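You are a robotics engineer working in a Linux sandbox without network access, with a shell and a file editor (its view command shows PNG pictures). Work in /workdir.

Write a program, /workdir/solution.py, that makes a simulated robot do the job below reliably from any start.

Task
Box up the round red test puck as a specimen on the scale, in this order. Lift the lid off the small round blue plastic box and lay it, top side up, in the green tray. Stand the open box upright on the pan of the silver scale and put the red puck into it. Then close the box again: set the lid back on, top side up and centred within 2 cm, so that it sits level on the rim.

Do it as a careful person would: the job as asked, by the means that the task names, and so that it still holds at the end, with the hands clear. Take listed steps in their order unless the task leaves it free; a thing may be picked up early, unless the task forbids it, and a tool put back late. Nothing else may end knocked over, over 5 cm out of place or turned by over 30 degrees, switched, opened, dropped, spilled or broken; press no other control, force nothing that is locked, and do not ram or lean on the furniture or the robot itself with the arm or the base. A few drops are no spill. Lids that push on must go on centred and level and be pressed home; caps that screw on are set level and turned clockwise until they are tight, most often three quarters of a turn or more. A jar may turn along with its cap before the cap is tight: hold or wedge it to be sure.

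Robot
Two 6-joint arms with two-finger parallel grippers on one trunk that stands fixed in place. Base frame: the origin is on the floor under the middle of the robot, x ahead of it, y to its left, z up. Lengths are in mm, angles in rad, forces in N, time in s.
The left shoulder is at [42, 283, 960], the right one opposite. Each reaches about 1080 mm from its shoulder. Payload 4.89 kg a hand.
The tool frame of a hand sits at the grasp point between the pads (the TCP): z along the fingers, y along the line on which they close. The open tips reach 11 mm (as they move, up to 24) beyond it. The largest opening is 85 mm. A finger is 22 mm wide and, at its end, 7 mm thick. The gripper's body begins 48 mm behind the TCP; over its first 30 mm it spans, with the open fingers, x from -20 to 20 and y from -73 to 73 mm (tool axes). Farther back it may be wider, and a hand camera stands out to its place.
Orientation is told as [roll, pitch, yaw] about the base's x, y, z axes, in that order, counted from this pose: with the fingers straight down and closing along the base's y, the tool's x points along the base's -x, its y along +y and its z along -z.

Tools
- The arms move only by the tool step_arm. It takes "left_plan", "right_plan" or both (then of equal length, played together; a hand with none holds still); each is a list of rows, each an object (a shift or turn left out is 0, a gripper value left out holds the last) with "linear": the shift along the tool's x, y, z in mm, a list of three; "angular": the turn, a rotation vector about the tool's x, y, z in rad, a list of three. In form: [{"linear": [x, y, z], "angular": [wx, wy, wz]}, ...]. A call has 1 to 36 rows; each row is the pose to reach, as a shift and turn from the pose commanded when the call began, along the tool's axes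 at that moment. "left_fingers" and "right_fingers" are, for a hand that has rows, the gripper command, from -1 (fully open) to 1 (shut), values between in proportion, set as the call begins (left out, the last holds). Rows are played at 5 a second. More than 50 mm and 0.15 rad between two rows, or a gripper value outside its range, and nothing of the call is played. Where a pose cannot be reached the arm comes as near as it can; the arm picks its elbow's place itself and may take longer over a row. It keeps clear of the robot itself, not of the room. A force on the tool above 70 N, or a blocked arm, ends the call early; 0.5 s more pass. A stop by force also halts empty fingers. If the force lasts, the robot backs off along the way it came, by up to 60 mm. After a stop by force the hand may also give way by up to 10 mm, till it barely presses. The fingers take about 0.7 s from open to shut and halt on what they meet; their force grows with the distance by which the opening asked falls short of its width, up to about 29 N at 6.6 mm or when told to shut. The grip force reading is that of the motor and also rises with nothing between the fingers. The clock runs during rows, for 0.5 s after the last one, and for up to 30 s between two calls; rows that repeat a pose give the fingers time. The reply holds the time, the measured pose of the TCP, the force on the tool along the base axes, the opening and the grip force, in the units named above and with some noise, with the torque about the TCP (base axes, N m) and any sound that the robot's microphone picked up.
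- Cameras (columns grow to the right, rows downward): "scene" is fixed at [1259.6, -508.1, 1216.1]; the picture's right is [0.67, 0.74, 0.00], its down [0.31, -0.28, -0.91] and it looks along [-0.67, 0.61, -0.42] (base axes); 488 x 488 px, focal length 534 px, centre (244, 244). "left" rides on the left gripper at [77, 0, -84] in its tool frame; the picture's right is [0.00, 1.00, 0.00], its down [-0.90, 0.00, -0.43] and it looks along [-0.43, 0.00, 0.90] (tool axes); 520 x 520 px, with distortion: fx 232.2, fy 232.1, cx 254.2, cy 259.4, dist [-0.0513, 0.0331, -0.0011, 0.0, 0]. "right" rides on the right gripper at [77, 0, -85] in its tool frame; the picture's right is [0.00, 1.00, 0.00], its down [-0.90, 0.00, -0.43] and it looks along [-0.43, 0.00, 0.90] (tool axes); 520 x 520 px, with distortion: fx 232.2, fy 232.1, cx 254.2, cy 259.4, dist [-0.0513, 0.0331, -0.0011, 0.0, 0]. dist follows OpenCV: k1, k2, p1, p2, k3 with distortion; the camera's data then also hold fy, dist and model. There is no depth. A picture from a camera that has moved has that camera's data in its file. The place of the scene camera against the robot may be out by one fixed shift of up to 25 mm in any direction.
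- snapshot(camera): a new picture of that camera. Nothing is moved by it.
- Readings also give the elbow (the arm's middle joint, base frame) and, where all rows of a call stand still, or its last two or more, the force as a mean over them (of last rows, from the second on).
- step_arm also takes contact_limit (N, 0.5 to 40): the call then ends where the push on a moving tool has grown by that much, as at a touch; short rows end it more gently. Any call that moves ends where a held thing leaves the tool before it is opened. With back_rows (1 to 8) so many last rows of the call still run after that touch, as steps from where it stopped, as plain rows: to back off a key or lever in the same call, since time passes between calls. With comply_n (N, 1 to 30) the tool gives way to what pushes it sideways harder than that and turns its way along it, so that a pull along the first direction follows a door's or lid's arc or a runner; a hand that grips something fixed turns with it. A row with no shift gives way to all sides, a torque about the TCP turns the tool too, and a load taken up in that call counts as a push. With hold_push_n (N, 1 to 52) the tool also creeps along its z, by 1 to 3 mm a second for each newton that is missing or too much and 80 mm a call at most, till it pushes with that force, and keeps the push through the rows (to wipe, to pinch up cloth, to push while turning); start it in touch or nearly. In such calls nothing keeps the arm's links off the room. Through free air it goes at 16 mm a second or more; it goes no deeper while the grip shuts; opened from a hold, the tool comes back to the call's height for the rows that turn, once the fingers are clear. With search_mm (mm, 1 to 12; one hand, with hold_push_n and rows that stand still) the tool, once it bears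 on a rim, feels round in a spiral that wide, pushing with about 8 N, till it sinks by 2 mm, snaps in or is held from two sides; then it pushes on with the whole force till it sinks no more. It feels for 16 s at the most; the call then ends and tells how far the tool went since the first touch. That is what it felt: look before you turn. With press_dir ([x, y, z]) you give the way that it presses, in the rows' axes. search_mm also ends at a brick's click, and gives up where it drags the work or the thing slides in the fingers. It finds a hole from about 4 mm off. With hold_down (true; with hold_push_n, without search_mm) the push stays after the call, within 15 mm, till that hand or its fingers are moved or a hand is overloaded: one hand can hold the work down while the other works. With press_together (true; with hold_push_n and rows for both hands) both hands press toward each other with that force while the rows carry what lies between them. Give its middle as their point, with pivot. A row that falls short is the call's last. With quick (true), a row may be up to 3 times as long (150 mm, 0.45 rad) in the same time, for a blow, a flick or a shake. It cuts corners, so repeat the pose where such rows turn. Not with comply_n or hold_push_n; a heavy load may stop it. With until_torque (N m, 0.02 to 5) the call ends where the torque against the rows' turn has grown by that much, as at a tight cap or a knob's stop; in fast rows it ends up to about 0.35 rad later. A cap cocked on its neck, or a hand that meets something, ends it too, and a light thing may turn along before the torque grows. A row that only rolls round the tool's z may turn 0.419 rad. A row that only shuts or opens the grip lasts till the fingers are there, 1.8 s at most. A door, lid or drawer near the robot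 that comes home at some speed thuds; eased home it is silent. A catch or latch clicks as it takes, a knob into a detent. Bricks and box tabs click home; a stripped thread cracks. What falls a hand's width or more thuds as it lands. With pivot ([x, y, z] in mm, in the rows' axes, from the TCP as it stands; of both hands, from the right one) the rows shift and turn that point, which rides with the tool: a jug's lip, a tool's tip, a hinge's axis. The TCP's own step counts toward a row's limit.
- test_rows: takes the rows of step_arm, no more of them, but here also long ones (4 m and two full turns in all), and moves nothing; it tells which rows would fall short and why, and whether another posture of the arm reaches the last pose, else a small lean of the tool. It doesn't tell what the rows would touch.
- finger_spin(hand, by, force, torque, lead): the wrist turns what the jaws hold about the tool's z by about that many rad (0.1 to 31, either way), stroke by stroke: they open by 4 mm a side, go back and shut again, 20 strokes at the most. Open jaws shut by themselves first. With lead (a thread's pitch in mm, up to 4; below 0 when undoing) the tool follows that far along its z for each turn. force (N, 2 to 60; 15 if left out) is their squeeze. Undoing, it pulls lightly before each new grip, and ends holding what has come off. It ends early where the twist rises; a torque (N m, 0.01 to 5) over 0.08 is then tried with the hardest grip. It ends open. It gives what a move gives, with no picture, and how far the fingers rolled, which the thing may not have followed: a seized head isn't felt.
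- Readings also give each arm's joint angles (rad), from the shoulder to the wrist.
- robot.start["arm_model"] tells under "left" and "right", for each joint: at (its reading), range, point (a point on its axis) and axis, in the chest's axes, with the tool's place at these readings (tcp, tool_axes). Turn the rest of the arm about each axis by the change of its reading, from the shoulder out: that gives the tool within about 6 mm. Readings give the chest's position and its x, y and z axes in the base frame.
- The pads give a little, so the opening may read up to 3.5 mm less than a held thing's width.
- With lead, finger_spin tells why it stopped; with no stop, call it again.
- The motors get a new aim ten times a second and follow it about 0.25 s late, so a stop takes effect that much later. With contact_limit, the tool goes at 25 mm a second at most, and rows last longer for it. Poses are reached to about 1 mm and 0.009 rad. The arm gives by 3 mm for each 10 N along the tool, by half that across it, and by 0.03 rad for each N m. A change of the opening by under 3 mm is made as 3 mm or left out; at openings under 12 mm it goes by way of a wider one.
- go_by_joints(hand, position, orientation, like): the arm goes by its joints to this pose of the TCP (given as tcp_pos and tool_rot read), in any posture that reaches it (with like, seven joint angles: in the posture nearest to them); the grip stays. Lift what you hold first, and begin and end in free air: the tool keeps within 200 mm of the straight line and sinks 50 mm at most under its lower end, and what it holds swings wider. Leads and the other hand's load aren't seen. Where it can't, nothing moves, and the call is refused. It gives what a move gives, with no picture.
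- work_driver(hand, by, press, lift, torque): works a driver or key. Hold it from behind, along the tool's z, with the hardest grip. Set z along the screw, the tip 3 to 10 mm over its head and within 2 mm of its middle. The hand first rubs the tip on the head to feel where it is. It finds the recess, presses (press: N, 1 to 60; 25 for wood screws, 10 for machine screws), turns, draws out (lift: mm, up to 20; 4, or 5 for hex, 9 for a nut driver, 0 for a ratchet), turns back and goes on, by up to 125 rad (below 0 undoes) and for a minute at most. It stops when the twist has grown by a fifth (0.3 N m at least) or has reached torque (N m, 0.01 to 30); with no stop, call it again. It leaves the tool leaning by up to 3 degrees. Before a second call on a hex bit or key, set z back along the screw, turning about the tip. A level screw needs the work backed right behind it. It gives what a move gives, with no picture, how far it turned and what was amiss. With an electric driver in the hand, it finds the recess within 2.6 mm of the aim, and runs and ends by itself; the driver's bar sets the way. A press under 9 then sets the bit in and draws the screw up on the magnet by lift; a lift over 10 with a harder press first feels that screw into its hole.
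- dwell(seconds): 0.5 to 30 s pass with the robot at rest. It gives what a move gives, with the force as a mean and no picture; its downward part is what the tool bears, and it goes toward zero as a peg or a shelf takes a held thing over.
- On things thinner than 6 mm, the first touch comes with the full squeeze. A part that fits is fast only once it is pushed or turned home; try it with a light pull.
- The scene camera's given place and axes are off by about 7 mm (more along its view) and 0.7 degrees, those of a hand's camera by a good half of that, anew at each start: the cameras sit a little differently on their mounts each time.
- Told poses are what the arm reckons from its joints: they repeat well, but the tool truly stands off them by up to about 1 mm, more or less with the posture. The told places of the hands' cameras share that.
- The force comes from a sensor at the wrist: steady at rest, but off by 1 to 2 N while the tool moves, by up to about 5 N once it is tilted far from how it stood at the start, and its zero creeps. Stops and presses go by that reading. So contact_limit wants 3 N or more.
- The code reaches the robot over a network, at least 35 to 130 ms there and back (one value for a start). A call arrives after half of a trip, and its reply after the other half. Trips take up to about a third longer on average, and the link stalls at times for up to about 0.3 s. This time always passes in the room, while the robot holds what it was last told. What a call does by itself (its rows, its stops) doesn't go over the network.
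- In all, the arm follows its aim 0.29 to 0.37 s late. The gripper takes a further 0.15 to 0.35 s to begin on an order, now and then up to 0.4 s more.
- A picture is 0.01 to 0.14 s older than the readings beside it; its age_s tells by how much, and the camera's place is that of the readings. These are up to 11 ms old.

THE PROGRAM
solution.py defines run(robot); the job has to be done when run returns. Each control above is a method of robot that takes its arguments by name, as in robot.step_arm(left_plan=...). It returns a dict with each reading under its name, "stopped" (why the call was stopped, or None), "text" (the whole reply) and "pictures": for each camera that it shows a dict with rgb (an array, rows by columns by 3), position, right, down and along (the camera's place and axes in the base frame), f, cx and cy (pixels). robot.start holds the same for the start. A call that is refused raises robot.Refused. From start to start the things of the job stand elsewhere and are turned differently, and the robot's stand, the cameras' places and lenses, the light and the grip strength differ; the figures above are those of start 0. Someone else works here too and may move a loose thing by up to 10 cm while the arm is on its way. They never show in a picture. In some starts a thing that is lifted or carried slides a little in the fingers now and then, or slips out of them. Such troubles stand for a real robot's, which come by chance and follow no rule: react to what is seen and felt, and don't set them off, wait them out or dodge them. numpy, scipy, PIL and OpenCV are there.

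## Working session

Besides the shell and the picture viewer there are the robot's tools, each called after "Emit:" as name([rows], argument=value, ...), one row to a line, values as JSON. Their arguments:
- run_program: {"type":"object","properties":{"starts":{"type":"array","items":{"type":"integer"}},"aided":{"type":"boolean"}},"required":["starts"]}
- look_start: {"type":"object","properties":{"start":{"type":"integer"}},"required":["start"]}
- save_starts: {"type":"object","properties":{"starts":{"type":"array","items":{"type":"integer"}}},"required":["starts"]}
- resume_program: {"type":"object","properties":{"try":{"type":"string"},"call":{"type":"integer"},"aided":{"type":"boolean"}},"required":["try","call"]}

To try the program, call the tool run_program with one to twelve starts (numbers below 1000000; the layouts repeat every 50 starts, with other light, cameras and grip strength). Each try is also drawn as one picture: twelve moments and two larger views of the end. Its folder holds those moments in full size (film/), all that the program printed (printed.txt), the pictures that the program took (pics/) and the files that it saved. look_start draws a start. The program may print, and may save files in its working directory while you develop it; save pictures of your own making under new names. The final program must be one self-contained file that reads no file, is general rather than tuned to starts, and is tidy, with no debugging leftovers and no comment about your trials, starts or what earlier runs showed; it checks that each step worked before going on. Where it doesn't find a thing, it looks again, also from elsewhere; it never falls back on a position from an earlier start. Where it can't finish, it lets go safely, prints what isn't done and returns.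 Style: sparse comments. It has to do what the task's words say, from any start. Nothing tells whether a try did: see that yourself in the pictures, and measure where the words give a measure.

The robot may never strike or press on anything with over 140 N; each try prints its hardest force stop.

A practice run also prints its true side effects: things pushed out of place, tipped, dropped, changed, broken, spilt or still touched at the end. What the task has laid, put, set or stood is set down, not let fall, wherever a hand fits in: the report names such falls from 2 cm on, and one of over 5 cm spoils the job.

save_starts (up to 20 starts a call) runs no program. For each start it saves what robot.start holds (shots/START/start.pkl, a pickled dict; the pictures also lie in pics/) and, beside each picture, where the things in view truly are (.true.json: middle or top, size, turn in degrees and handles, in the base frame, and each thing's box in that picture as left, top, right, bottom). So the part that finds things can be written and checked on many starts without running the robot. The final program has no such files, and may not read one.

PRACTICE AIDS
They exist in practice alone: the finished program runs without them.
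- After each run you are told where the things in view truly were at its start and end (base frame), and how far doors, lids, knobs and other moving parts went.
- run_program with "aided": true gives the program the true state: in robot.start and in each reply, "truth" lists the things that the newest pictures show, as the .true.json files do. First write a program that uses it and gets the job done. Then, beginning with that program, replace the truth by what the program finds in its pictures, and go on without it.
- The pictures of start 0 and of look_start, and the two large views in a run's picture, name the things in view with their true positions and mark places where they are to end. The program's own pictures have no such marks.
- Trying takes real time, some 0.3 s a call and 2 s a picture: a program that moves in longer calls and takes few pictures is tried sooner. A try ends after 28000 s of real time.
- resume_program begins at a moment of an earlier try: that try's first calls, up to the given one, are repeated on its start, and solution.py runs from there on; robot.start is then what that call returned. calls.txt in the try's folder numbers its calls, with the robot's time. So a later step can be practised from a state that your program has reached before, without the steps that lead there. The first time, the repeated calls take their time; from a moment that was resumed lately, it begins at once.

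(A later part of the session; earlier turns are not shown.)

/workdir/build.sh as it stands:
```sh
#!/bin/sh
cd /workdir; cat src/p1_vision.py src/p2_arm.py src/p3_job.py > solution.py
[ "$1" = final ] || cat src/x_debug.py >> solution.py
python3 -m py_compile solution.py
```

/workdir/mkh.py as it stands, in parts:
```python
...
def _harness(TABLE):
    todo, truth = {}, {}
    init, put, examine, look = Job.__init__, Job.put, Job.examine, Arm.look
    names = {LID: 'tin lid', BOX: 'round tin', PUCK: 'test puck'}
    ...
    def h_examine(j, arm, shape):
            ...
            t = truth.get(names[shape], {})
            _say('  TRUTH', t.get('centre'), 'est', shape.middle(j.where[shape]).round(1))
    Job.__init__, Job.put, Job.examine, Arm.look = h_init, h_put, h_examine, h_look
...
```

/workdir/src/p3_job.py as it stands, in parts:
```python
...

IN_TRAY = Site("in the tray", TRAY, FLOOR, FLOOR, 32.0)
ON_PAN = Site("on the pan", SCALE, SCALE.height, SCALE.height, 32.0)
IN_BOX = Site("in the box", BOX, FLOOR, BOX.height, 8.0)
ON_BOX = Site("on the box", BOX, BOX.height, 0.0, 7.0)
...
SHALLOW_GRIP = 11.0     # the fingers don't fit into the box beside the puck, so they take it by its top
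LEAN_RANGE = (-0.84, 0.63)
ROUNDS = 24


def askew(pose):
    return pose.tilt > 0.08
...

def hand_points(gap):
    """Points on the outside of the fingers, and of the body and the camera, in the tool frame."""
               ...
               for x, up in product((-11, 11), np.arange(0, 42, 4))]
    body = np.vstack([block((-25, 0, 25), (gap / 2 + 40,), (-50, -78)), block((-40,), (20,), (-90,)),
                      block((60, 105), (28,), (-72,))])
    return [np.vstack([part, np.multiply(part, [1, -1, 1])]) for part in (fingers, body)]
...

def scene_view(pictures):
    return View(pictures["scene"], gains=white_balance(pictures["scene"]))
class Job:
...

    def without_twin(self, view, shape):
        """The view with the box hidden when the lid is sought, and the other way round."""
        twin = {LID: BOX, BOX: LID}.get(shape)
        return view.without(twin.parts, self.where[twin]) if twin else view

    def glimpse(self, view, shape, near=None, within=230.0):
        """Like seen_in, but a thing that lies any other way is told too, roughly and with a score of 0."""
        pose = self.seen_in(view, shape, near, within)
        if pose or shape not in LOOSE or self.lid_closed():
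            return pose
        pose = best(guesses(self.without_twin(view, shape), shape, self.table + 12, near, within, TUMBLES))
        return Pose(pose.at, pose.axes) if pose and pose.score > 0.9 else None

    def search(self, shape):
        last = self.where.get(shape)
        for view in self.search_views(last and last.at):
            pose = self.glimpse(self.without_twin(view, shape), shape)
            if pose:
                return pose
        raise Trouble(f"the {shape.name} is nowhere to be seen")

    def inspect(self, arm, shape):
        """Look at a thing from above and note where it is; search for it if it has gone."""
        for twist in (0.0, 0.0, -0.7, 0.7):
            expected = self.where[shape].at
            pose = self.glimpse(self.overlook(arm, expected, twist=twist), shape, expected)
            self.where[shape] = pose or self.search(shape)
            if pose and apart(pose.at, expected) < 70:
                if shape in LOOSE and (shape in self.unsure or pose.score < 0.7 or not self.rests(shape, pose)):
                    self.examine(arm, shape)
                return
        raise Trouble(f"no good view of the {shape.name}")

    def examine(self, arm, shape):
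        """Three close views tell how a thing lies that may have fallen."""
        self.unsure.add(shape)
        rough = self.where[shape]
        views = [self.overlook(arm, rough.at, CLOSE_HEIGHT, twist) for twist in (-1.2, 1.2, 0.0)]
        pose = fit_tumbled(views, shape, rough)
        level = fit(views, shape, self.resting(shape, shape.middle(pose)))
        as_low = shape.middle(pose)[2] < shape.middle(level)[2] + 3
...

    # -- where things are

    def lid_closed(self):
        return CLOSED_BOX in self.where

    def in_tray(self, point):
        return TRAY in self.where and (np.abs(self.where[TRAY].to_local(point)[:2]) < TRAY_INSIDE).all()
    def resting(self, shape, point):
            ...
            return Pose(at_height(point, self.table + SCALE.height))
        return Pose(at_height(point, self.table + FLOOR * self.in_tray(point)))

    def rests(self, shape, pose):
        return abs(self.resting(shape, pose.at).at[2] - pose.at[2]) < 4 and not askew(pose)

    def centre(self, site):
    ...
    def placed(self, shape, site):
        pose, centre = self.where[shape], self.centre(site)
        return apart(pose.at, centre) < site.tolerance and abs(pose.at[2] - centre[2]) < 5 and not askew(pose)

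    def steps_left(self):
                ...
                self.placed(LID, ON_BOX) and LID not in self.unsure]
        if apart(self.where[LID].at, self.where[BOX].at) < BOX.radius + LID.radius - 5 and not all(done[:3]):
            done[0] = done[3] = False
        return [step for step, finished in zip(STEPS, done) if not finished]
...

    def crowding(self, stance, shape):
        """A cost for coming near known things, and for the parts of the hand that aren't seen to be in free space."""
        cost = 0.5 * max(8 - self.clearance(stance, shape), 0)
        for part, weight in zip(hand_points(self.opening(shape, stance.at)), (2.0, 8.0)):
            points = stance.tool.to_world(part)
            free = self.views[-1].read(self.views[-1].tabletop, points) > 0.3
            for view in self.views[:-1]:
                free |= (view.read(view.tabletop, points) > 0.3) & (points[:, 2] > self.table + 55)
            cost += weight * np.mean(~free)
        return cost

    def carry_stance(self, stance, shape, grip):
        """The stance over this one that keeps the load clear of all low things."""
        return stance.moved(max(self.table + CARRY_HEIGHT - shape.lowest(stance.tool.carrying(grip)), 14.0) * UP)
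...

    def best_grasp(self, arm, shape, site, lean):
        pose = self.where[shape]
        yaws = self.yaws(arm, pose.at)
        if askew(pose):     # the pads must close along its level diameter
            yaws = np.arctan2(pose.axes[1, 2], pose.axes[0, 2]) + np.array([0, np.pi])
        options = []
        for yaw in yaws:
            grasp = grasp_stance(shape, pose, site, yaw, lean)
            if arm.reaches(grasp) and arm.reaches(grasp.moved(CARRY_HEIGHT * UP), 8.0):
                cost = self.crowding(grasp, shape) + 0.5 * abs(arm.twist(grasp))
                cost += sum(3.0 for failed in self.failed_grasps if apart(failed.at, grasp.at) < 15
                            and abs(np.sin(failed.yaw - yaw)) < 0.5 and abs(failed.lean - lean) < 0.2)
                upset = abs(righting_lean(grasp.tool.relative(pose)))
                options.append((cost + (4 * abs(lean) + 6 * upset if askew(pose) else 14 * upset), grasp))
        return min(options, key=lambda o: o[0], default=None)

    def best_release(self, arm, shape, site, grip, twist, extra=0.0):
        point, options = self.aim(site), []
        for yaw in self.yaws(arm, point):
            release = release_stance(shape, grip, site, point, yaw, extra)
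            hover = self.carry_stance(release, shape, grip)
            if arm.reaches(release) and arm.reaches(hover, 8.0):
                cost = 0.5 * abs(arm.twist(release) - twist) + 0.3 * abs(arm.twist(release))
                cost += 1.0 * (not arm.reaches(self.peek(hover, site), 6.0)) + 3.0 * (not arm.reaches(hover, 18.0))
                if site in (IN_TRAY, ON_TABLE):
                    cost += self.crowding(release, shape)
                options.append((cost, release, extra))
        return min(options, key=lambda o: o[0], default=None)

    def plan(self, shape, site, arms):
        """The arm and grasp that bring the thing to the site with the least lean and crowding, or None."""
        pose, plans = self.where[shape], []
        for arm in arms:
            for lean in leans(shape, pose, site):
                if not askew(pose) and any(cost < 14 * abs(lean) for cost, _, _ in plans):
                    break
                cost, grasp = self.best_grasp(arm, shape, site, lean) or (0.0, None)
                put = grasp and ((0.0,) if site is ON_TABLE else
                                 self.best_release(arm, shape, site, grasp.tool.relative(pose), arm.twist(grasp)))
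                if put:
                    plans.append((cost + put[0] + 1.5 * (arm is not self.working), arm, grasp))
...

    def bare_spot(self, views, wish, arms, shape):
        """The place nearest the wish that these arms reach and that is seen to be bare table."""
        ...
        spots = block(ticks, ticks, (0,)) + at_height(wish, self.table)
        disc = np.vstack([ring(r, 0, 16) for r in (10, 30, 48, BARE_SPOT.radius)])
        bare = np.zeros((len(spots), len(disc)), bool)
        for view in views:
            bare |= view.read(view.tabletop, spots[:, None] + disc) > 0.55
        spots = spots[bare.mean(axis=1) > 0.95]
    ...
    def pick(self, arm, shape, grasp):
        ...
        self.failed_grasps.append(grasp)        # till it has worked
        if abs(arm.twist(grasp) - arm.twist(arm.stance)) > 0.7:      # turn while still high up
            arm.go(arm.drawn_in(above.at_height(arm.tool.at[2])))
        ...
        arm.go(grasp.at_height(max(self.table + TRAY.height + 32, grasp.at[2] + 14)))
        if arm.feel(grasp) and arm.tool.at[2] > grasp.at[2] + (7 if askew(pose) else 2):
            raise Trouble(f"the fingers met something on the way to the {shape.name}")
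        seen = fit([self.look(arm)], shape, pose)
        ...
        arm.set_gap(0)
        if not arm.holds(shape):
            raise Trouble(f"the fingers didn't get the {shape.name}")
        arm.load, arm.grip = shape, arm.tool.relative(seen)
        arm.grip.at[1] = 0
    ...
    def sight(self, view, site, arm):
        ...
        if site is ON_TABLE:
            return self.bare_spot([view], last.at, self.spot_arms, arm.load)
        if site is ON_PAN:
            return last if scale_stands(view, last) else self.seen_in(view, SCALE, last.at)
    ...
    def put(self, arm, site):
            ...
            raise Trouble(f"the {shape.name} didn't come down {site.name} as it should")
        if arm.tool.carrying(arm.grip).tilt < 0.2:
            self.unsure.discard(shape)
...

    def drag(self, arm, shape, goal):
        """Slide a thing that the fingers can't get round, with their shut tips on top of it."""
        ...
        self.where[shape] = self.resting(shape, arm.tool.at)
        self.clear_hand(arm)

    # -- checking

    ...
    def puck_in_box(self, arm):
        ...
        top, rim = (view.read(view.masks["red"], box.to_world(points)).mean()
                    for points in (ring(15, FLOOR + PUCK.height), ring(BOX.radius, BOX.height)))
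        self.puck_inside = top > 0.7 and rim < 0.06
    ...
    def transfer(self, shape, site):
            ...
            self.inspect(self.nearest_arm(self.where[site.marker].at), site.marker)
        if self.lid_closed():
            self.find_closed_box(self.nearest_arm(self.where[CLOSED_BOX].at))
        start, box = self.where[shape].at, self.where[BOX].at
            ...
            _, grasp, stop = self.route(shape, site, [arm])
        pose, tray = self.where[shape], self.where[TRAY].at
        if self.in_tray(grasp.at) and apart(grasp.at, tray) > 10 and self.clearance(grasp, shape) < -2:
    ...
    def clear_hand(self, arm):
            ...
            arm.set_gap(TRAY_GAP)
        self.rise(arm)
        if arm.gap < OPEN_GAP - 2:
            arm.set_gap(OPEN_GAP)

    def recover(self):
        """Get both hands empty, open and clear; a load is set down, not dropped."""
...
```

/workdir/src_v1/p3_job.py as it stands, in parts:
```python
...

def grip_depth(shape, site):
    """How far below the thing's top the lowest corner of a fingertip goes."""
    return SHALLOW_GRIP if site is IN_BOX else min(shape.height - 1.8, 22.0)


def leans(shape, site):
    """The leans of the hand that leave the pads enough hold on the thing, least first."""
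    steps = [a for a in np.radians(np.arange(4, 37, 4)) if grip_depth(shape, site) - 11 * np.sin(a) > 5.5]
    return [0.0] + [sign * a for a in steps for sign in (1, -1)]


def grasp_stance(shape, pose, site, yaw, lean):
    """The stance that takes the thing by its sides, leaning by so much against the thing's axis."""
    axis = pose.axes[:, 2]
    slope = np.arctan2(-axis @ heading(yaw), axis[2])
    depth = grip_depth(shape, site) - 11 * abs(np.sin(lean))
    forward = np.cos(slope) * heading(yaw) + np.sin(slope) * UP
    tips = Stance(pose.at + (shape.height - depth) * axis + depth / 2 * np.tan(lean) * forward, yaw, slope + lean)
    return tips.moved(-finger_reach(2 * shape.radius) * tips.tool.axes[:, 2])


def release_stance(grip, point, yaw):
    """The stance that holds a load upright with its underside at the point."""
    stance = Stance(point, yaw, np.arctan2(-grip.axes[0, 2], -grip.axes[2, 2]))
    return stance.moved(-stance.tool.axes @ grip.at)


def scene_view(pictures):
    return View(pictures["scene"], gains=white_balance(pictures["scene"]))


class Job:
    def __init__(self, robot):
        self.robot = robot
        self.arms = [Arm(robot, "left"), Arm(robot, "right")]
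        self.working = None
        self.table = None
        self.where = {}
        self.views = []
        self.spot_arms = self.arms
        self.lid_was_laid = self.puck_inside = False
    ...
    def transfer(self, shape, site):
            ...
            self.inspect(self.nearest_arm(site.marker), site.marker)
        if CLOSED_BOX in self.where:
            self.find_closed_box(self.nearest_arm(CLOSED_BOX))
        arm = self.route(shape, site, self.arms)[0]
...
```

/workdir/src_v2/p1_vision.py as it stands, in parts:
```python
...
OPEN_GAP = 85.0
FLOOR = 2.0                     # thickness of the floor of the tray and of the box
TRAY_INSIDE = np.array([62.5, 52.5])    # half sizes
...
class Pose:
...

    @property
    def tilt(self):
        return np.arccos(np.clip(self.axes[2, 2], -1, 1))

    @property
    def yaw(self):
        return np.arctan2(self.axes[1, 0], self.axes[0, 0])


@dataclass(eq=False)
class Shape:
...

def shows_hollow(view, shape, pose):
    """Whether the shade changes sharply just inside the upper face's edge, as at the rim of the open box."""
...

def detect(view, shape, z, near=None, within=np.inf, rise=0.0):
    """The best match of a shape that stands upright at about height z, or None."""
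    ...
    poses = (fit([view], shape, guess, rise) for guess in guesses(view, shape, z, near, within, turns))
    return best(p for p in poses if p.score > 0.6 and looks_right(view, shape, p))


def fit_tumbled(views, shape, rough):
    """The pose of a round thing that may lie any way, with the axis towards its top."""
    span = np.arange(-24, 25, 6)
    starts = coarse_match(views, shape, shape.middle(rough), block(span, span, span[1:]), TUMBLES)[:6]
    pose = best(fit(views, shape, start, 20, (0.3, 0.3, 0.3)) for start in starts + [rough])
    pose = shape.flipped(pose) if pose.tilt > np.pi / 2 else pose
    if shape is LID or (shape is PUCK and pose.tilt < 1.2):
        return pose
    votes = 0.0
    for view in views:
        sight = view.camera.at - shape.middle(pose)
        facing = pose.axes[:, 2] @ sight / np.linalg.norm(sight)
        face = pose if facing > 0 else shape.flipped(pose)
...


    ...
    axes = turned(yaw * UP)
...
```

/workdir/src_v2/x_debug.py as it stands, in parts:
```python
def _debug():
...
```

```bash
cd /workdir; python3 - <<'EOF'
def edit(p, pairs):
    s=open(p).read()
    for a,b in pairs:
        if isinstance(a,tuple):
            i=s.index(a[0]); j=s.index(a[1],i); s=s[:i]+b+s[j:]
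        else:
            assert s.count(a)==1,(s.count(a),a)
            s=s.replace(a,b)
    open(p,'w').write(s)
open('ed.py','w').write('''def edit(p, pairs):
    s=open(p).read()
    for a,b in pairs:
        if isinstance(a,tuple):
            i=s.index(a[0]); j=s.index(a[1],i) if a[1] else len(s); s=s[:i]+b+s[j:]
        else:
            assert s.count(a)==1,(s.count(a),a)
            s=s.replace(a,b)
    open(p,'w').write(s)
''')
edit('src/p1_vision.py',[
("FLOOR = 2.0                     # thickness of the floor of the tray and of the box","TRAY_FLOOR, BOX_FLOOR = 4.0, 2.0        # thicknesses"),
('''    @property
    def yaw(self):''','''    @property
    def upright(self):
        return self.tilt < 0.16

    @property
    def askew(self):
        return 0.16 <= self.tilt <= np.pi - 0.16

    @property
    def yaw(self):'''),
(("def shows_hollow","def detect("),'''def hollowness(view, shape, pose):
    """From -1 to 1, whether the shade changes sharply just inside the upper face's edge, as it does at a rim."""
    rings = np.array([pose.to_world(ring(shape.radius - inset, shape.height)) for inset in np.arange(1.8, 12, 1.4)])
    shades = view.read(np.log(view.rgb[..., 2] + 10), rings)[:, (view.read(view.clear, rings) > 0.99).all(axis=0)]
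    if not shades.size:
        return 0.0
    return np.clip((np.percentile(np.abs(shades[3:] - shades[:-3]).max(axis=0), 65) - 0.25) / 0.15, -1, 1)


def topness(view, shape, pose):
    """From -1 to 1, whether the upper face looks like the thing's top: the box's is hollow, the lid's plain."""
    far = np.linalg.norm(pose.at - view.camera.at) > 400
    return 0.0 if far or shape not in (LID, BOX) else hollowness(view, shape, pose) * (1 if shape is BOX else -1)


'''),
("p.score > 0.6 and looks_right(view, shape, p))","p.score > 0.6 and topness(view, shape, p) >= 0)"),
(("def fit_tumbled","def scale_evidence"),'''def fit_tumbled(views, shape, rough):
    """The pose of a round thing that may lie any way; its ends aren't told apart."""
    span = np.arange(-24, 25, 6)
    starts = coarse_match(views, shape, shape.middle(rough), block(span, span, span[1:]), TUMBLES)[:6]
    pose = best(fit(views, shape, start, 20, (0.3, 0.3, 0.3)) for start in starts + [rough])
    return shape.flipped(pose) if pose.tilt > np.pi / 2 else pose


def oriented(views, shape, pose):
    """The pose, flipped if the faces that show say so."""
    votes = 0.0
    for view in views:
        sight = view.camera.at - shape.middle(pose)
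        facing = pose.axes[:, 2] @ sight / np.linalg.norm(sight)
        face = pose if facing > 0 else shape.flipped(pose)
        if shape is not PUCK:
            votes += facing ** 3 * topness(view, shape, face)
        elif pose.tilt > 1.2:       # its top has a brass pin
            votes += facing ** 3 * (0.5 - view.read(view.masks["red"], face.to_world(ring(2, shape.height, 6))).mean())
    return pose if votes >= 0 else shape.flipped(pose)


'''),
])
edit('src/p3_job.py',[
('Site("in the tray", TRAY, FLOOR, FLOOR, 32.0)','Site("in the tray", TRAY, TRAY_FLOOR, TRAY_FLOOR, 32.0)'),
('BOX, FLOOR, BOX.height, 8.0)','BOX, BOX_FLOOR, BOX.height, 8.0)'),
("LEAN_RANGE = (-0.84, 0.63)\n","LEANS = np.arange(-16, 12) * 0.07       # beyond these the hand's body or its camera would meet the table\n"),
(("def askew(pose)","def hand_points"),'''def grip_depth(shape, site):
    """How far below a level thing's top the lowest corner of a fingertip goes."""
    return SHALLOW_GRIP if site is IN_BOX else min(shape.height - 1.8, 22.0)


def leans(shape, site):
    """The leans of the hand, least first; for the sites of the job only those that give a broad hold."""
    return [lean for lean in sorted(LEANS, key=abs)
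            if site is ON_TABLE or abs(lean) < 0.65 and grip_depth(shape, site) - 11 * abs(np.sin(lean)) > 5.5]


def grasp_stance(shape, pose, site, yaw, lean):
    """The stance that takes the thing by its round side, at the middle of what the pads cover of it."""
    middle, slant = shape.middle(pose), max(abs(lean), 1e-3)
    if pose.askew:
        hold = min(middle[2] - shape.lowest(pose) - 2, 7 + 11 * np.sin(slant))
    else:
        hold = grip_depth(shape, site) / 2
        middle = middle + (shape.height / 2 - hold) * UP
    rear = hold * np.tan(slant)
    front = min(hold / np.tan(slant), 22 / np.cos(slant) - rear)
    ahead = np.copysign(1, lean) * (11 * np.cos(slant) - (front - rear) / 2)
    tips = Stance(middle + ahead * heading(yaw) + (11 * np.sin(slant) - hold) * UP, yaw, lean)
    return tips.moved(-finger_reach(2 * shape.radius) * tips.tool.axes[:, 2])


def release_lean(grip):
    """The lean that holds a load nearest to upright, and the tilt that is left.

    A load that would fall back on its top from there is set down flat on its top.
    """
    needed = np.arctan2(-grip.axes[0, 2], -grip.axes[2, 2])
    lean = np.clip(needed, LEANS[0], LEANS[-1])
    return (lean, abs(needed - lean)) if abs(needed - lean) < 1.65 else (wrapped(needed + np.pi), np.pi)


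def release_stance(shape, grip, site, point, yaw, extra=0.0):
    """The stance in which the load, or else a fingertip, touches down at the point."""
    stance = Stance(point, yaw, release_lean(grip)[0] + extra)
    load = stance.tool.carrying(grip)
    tips = stance.tool.to_world(hand_parts(2 * shape.radius)[0])[:, 2].min()
    lowest = min(shape.lowest(load), tips + site.rest - site.rim)
    return stance.moved(point - at_height(shape.middle(load), lowest))


'''),
('''block((-40,), (20,), (-90,)),
                      block((60, 105), (28,), (-72,))])''','''block((60, 105), (28,), (-72,)),
                      block((-40,), (30,), (-90, -140, -200))])'''),
(("    def without_twin","    # -- where things are"),'''    def without_twin(self, view, shape):
        """The view with the box hidden when the lid is sought, and the other way round."""
        twin = {LID: BOX, BOX: LID}.get(shape)
        return view.without(twin.parts, self.where[twin]) if twin else view

    def glimpse(self, view, shape, near=None, within=230.0):
        """Like seen_in, but a thing that lies any other way is told too, roughly and with a score of 0."""
        pose = self.seen_in(view, shape, near, within)
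        if pose or shape not in LOOSE or CLOSED_BOX in self.where:
            return pose
        rough = guesses(self.without_twin(view, shape), shape, self.table + 12, near, within, TUMBLES)
        pose = best(p for p in rough if p.score > 0.6 and fit_tumbled([view], shape, p).score > 0.6)
        return pose and Pose(pose.at, pose.axes)

    def search(self, shape, misses=()):
        """Look everywhere but in the poses where it wasn't."""
        for view in self.search_views(misses[0].at if misses else None):
            for miss in misses[1:]:
                view = view.without(shape.parts, miss)
            pose = self.glimpse(self.without_twin(view, shape), shape)
            if pose:
                return pose
        raise Trouble(f"the {shape.name} is nowhere to be seen")

    def inspect(self, arm, shape):
        """Look at a thing from above and note where it is; search for it if it has gone."""
        misses = []
        for twist in (0.0, 0.0, -0.7, 0.7):
            expected = self.where[shape]
            pose = self.glimpse(self.overlook(arm, expected.at, twist=twist), shape, expected.at)
            misses += [] if pose else [expected]
            self.where[shape] = pose or self.search(shape, misses)
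            if pose and apart(pose.at, expected.at) < 70:
                if shape in LOOSE and (shape in self.unsure or pose.score < 0.7 or not self.rests(shape, pose)):
                    self.examine(arm, shape)
                return
            arm = self.nearest_arm(self.where[shape].at)
        raise Trouble(f"no good view of the {shape.name}")

    def examine(self, arm, shape):
        """Three close views tell how a thing lies that may have fallen."""
        self.unsure.add(shape)
        rough = self.where[shape]
        views = [self.overlook(arm, shape.middle(rough), CLOSE_HEIGHT, twist) for twist in (-1.2, 1.2, 0.0)]
        pose = fit_tumbled(views, shape, rough)
        middle = shape.middle(pose)
        level = fit(views, shape, self.resting(shape, middle))
        if level.score > pose.score - 0.02 or pose.upright and abs(middle[2] - shape.middle(level)[2]) < 5:
            pose = level
        elif pose.upright:
            pose = shape.centred(middle, np.eye(3), pose.score)
        if pose.score < 0.55 or shape.lowest(pose) < self.table - 6:
            raise Trouble(f"can't make out how the {shape.name} lies")
        self.where[shape] = oriented(views, shape, pose)
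        if self.rests(shape, self.where[shape]):
            self.unsure.remove(shape)

'''),
('''    def lid_closed(self):
        return CLOSED_BOX in self.where

''',''),
("self.table + FLOOR * self.in_tray(point)","self.table + TRAY_FLOOR * self.in_tray(point)"),
("< 4 and not askew(pose)\n","< 5 and pose.upright\n"),
("< 5 and not askew(pose)\n","< 5 and pose.upright\n"),
('''        if apart(self.where[LID].at, self.where[BOX].at) < BOX.radius + LID.radius - 5 and not all(done[:3]):
''','''        lid, box = LID.middle(self.where[LID]), BOX.middle(self.where[BOX])
        if apart(lid, box) < BOX.radius + LID.radius - 5 and lid[2] > box[2] and not all(done[:3]):
'''),
(("    def crowding","    def carry_stance"),'''    def crowding(self, stance, shape):
        """A cost for coming near known things, and for the parts of the hand that aren't seen to be in free space."""
        clearance = self.clearance(stance, shape)
        cost = 0.5 * max(8 - clearance, 0) if clearance > 0 else np.inf
        for part, weight in zip(hand_points(self.opening(shape, stance.at)), (2.0, 10.0)):
            points = stance.tool.to_world(part)
            free = points[:, 2] > self.table + LOOK_HEIGHT
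            for view in self.views:
                free |= view.read(view.tabletop, points) > 0.3
            cost += weight * np.mean(~free)
        return cost

'''),
(("    def best_grasp","    def bare_spot"),'''    def best_grasp(self, arm, shape, site, lean):
        pose = self.where[shape]
        yaws = self.yaws(arm, pose.at)
        if pose.askew:      # the pads must close along its level diameter
            yaws = np.arctan2(pose.axes[1, 2], pose.axes[0, 2]) + np.array([0, np.pi])
        options = []
        for yaw in yaws:
            grasp = grasp_stance(shape, pose, site, yaw, lean)
            if arm.reaches(grasp) and arm.reaches(grasp.moved(CARRY_HEIGHT * UP), 8.0):
                cost = self.crowding(grasp, shape) + 0.5 * abs(arm.twist(grasp))
                cost += (14 if pose.upright else 3) * abs(lean) + 14 * release_lean(grasp.tool.relative(pose))[1]
                cost += sum(4.0 for failed in self.failed_grasps if apart(failed.at, grasp.at) < 15
                            and abs(np.sin(failed.yaw - yaw)) < 0.5 and abs(failed.lean - lean) < 0.2)
                options.append((cost, grasp))
        return cheapest(options)

    def best_release(self, arm, shape, site, grip, twist, extra=0.0):
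        point, options = self.aim(site), []
        for yaw in self.yaws(arm, point):
            release = release_stance(shape, grip, site, point, yaw, extra)
            hover = self.carry_stance(release, shape, grip)
            if arm.reaches(release) and arm.reaches(hover, 8.0):
                cost = 0.5 * abs(arm.twist(release) - twist) + 0.3 * abs(arm.twist(release))
                cost += 1.0 * (not arm.reaches(self.peek(hover, site), 6.0)) + 3.0 * (not arm.reaches(hover, 18.0))
                if site in (IN_TRAY, ON_TABLE):
                    cost += self.crowding(release, shape)
                options.append((cost, release, extra))
        return cheapest(options)

    def plan(self, shape, site, arms):
        """The cost, arm and grasp that bring the thing to the site with the least lean and crowding, or None."""
        pose, plans = self.where[shape], []
        for arm in arms:
            for lean in leans(shape, site):
                if pose.upright and plans and cheapest(plans)[0] < 14 * abs(lean):
                    break
                cost, grasp = self.best_grasp(arm, shape, site, lean) or (0.0, None)
                put = grasp and ((0.0,) if site is ON_TABLE else
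                                 self.best_release(arm, shape, site, grasp.tool.relative(pose), arm.twist(grasp)))
                if put:
                    plans.append((cost + put[0] + 1.5 * (arm is not self.working), arm, grasp))
        return cheapest(plans)

    def route(self, shape, site, arms):
        """Arm, grasp and stop: the site, or the table if the thing must be righted or go to the other arm."""
        for stop in [site, ON_TABLE] if self.where[shape].upright else [ON_TABLE]:
            plan = self.plan(shape, stop, arms)
            if plan:
                return plan[1], plan[2], stop
        return self.nearest_arm(self.where[shape].at), None, None

'''),
('''        disc = np.vstack([ring(r, 0, 16) for r in (10, 30, 48, BARE_SPOT.radius)])
        bare = np.zeros((len(spots), len(disc)), bool)
''','''        bare = np.zeros((len(spots), len(SPOT_POINTS)), bool)
'''),
("spots[:, None] + disc)","spots[:, None] + SPOT_POINTS)"),
("ROUNDS = 24\n","SPOT_POINTS = np.vstack([ring(radius, 0, 16) for radius in (10, 30, 48, BARE_SPOT.radius)])\nROUNDS = 24\n"),
('''def scene_view(pictures):''','''def cheapest(options):
    return min((option for option in options if option[0] < np.inf), key=lambda option: option[0], default=None)


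def scene_view(pictures):'''),
("if abs(arm.twist(grasp) - arm.twist(arm.stance)) > 0.7:      # turn while still high up","if abs(arm.twist(grasp) - arm.twist(arm.stance)) + abs(grasp.lean) > 0.7:       # turn while still high up"),
('''(7 if askew(pose) else 2):
''','''(7 if pose.askew else 2):
            if self.in_tray(grasp.at):
                arm.set_gap(arm.gap - 4)        # lest the fingers be wedged in it
'''),
('''        if not arm.holds(shape):
            raise Trouble(f"the fingers didn't''','''        if not arm.holds(shape):
            arm.set_gap(self.opening(shape, grasp.at))
            raise Trouble(f"the fingers didn't'''),
('''            return self.bare_spot([view], last.at, self.spot_arms, arm.load)
''','''            shown, bare = (view.read(image, last.at + SPOT_POINTS) for image in (view.clear, view.tabletop))
            taken = np.mean((shown > 0.99) & (bare < 0.2)) > 0.1
            return self.bare_spot([view], last.at, self.spot_arms, arm.load) if taken else last
'''),
("if arm.tool.carrying(arm.grip).tilt < 0.2:","if arm.tool.carrying(arm.grip).upright:"),
(("    def drag","    # -- checking"),'''    def drag_in_tray(self, arm, shape):
        """Slide a thing away from the tray's wall, with the shut fingertips on top of it."""
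        middle = shape.middle(self.where[shape])
        tips = Stance(at_height(middle, self.table + finger_reach(0)), arm.bearing(middle))
        arm.go(tips.moved(CLEAR_HEIGHT * UP))
        arm.set_gap(0)
        self.unsure.add(shape)
        if arm.feel(tips, 3.0):
            arm.move(arm.stance.moved((self.where[TRAY].at - middle) * [1, 1, 0]), 3.0, hold_push_n=3.0)
        self.where[shape] = self.resting(shape, arm.tool.at)

'''),
("ring(15, FLOOR + PUCK.height)","ring(15, BOX_FLOOR + PUCK.height)"),
("        if self.lid_closed():\n","        if CLOSED_BOX in self.where:\n"),
(("        pose, tray = self.where[shape]","    def recover"),'''        pose = self.where[shape]
        if grasp is None and self.in_tray(shape.middle(pose)):
            return self.drag_in_tray(arm, shape)
        if grasp is None:
            raise Trouble(f"the fingers can't get at the {shape.name}")
        self.pick(arm, shape, grasp)
        if not pose.upright:
            self.rise(arm, CLOSE_HEIGHT)
            self.set_aside(arm, pose.at, [arm])
        elif stop is ON_TABLE:
            self.set_aside(arm, (pose.at + self.aim(site)) / 2, self.arms)
        else:
            self.put(arm, stop)
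        return self.check(arm, shape, stop)

'''),
('''            self.clear_hand(arm)
''','''            self.rise(arm)
            if arm.gap < OPEN_GAP - 2:
                arm.set_gap(OPEN_GAP)
'''),
])
edit('src/x_debug.py',[("'drag',","'drag_in_tray',"),
("wrap(Job, 'route', lambda j, r, *a: say('  route', r[0].side,","wrap(Job, 'route', lambda j, r, *a: say('  route none') if r[1] is None else say('  route', r[0].side,")])
edit('mkh.py',[("    Job.__init__, Job.put,","""    pib = Job.puck_in_box
    def h_pib(j, arm):
        r = pib(j, arm)
        _say('  TRUTH puck', truth.get('test puck', {}).get('centre'), truth.get('test puck', {}).get('tilt'), 'box', truth.get('round tin', {}).get('centre'))
        return r
    Job.puck_in_box = h_pib
    Job.__init__, Job.put,"""),("t.get('centre'), 'est'","t.get('centre'), t.get('tilt'), 'est'")])
EOF
grep -n "askew(\|FLOOR\b" src/p[123]*.py | grep -v "_FLOOR"; ./build.sh final; awk 'length>120' solution.py; python3 - <<'EOF'
import sys; sys.path.insert(0,'/workdir')
import solution as S, numpy as np
for shape in (S.LID,S.BOX):
  for lean in (0,0.07,-0.07,0.24,0.63,-1.12):
    g=S.grasp_stance(shape,S.Pose(np.zeros(3)),S.ON_TABLE,0,lean)
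    tip=S.finger_reach(2*shape.radius)
    print(shape.name,lean,g.at.round(1),g.tool.to_world(np.array([[11,0,tip],[-11,0,tip]])).round(1).tolist(), S.release_lean(g.tool.relative(shape.flipped(S.Pose(np.zeros(3))))))
EOF
```

```text
src/p1_vision.py:96:    def askew(self):
lid 0 [ 0.   0.  18.2] [[-11.0, 0.0, 1.8], [11.0, 0.0, 1.8]] (np.float64(0.0), 3.141592653589793)
lid 0.07 [-0.9  0.  18.9] [[-10.7, 0.0, 1.8], [11.2, 0.0, 3.3]] (np.float64(0.06999999999999984), 3.141592653589793)
lid -0.07 [ 0.9  0.  18.9] [[-11.2, 0.0, 3.3], [10.7, 0.0, 1.8]] (np.float64(-0.07000000000000028), 3.141592653589793)
lid 0.24 [-1.1  0.  20.3] [[-7.9, 0.0, 1.8], [13.5, 0.0, 7.0]] (np.float64(0.2400000000000002), 3.141592653589793)
lid 0.63 [-2.1  0.  21.5] [[-1.3, 0.0, 1.8], [16.5, 0.0, 14.8]] (np.float64(-1.12), np.float64(1.3915926535897931))
lid -1.12 [ 6.7  0.  18.8] [[-12.8, 0.0, 21.6], [-3.2, 0.0, 1.8]] (np.float64(0.77), np.float64(1.251592653589793))
box 0 [ 0.   0.  25.8] [[-11.0, 0.0, 8.0], [11.0, 0.0, 8.0]] (np.float64(0.0), 3.141592653589793)
box 0.07 [-0.5  0.  26.5] [[-10.3, 0.0, 8.0], [11.7, 0.0, 9.5]] (np.float64(0.06999999999999984), 3.141592653589793)
box -0.07 [ 0.5  0.  26.5] [[-11.7, 0.0, 9.5], [10.3, 0.0, 8.0]] (np.float64(-0.07000000000000028), 3.141592653589793)
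box 0.24 [-2.2  0.  27.9] [[-8.6, 0.0, 8.0], [12.7, 0.0, 13.2]] (np.float64(0.2400000000000002), 3.141592653589793)
box 0.63 [-5.1  0.  28.9] [[-3.5, 0.0, 8.0], [14.2, 0.0, 21.0]] (np.float64(-1.12), np.float64(1.3915926535897931))
box -1.12 [ 2.5  0.  25.7] [[-18.3, 0.0, 27.8], [-8.7, 0.0, 8.0]] (np.float64(0.77), np.float64(1.251592653589793))
```

```bash
cd /workdir && ls && wc -l src/*.py solution.py && cat build.sh && cat scen.py && cat mkh.py
```

```text
__pycache__
build.sh
calx.pkl
dev.py
ed.py
lg.sh
lk.py
m2.py
mkh.py
mont.py
off.py
pics
runs
scen.py
shots
solution.py
src
src_v1
src_v2
start0
t1.py
t10.py
t11.py
t12.py
t13.py
t14.py
t15.py
t2.py
t3.py
t4.py
t5.py
t6.py
t7.py
t8.py
t9.py
tab.py
tab2.py
   491 src/p1_vision.py
   147 src/p2_arm.py
   675 src/p3_job.py
    20 src/x_cal.py
    64 src/x_debug.py
  1313 solution.py
  2710 total
#!/bin/sh
cd /workdir; cat src/p1_vision.py src/p2_arm.py src/p3_job.py > solution.py
[ "$1" = final ] || cat src/x_debug.py >> solution.py
python3 -m py_compile solution.py
SCEN={
25:{0:('tray',78,0),1:('scale',0,-95),2:('box',22,0),3:('box',38,0)},
26:{0:('tray',48,0),1:('tray',0,62),2:('box',0,33),3:('tray',25,15)},
27:{0:('tray',26,16),1:('scale',0,-88),2:('box',-14,0),3:('scale',0,-95)},
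28:{0:('box',45,0),1:('tray',45,0),2:('tray',58,0),3:('box',0,-52)},
}
"""mkh.py: debug build plus a practice harness that lets loads go at awkward places"""
import sys, pickle, subprocess
from scen import SCEN
subprocess.run(['./build.sh'])
table={tuple(round(v) for v in pickle.load(open(f'shots/{s}/start.pkl','rb'))['left_tcp_pos']):sc for s,sc in SCEN.items()}
open('solution.py','a').write('''

def _harness(TABLE):
    todo, truth = {}, {}
    init, put, examine, look = Job.__init__, Job.put, Job.examine, Arm.look
    names = {LID: 'tin lid', BOX: 'round tin', PUCK: 'test puck'}
    def h_init(j, robot):
        init(j, robot)
        key = min(TABLE, key=lambda k: np.linalg.norm(np.subtract(k, robot.start['left_tcp_pos'])))
        todo.update(TABLE[key])
    def h_look(a, picture=None):
        if picture is None:
            r = a.robot.snapshot(camera=a.side); picture = r['pictures'][a.side]
            truth.update({t['name']: t for t in r.get('truth', [])})
        return look(a, picture)
    def h_put(j, arm, site):
        step = next((i for i, s in enumerate(STEPS) if s[0] is arm.load and s[1] is site), None)
        if step not in todo:
            return put(j, arm, site)
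        name, u, v = todo.pop(step)
        marker = {'tray': TRAY, 'scale': SCALE, 'box': BOX, 'puck': PUCK, 'lid': LID}[name]
        point = at_height(j.where[marker].to_world(np.array([u, v, 0.0])), j.table)
        rel = release_stance(arm.load, arm.grip, ON_TABLE, point, arm.bearing(point) + arm.twist(arm.stance))
        over = j.carry_stance(rel, arm.load, arm.grip)
        if site.marker is BOX and name == 'box':
            over = over.moved(4 * UP)
        arm.go(arm.drawn_in(over))
        _say('HARNESS drops', arm.load.name, 'at', name, u, v)
        arm.set_gap(OPEN_GAP)
        raise Trouble('harness drop')
    def h_examine(j, arm, shape):
        try:
            examine(j, arm, shape)
        finally:
            t = truth.get(names[shape], {})
            _say('  TRUTH', t.get('centre'), t.get('tilt'), 'est', shape.middle(j.where[shape]).round(1))
    pib = Job.puck_in_box
    def h_pib(j, arm):
        r = pib(j, arm)
        _say('  TRUTH puck', truth.get('test puck', {}).get('centre'), truth.get('test puck', {}).get('tilt'), 'box', truth.get('round tin', {}).get('centre'))
        return r
    Job.puck_in_box = h_pib
    Job.__init__, Job.put, Job.examine, Arm.look = h_init, h_put, h_examine, h_look


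_harness(%r)
''' % table)
```

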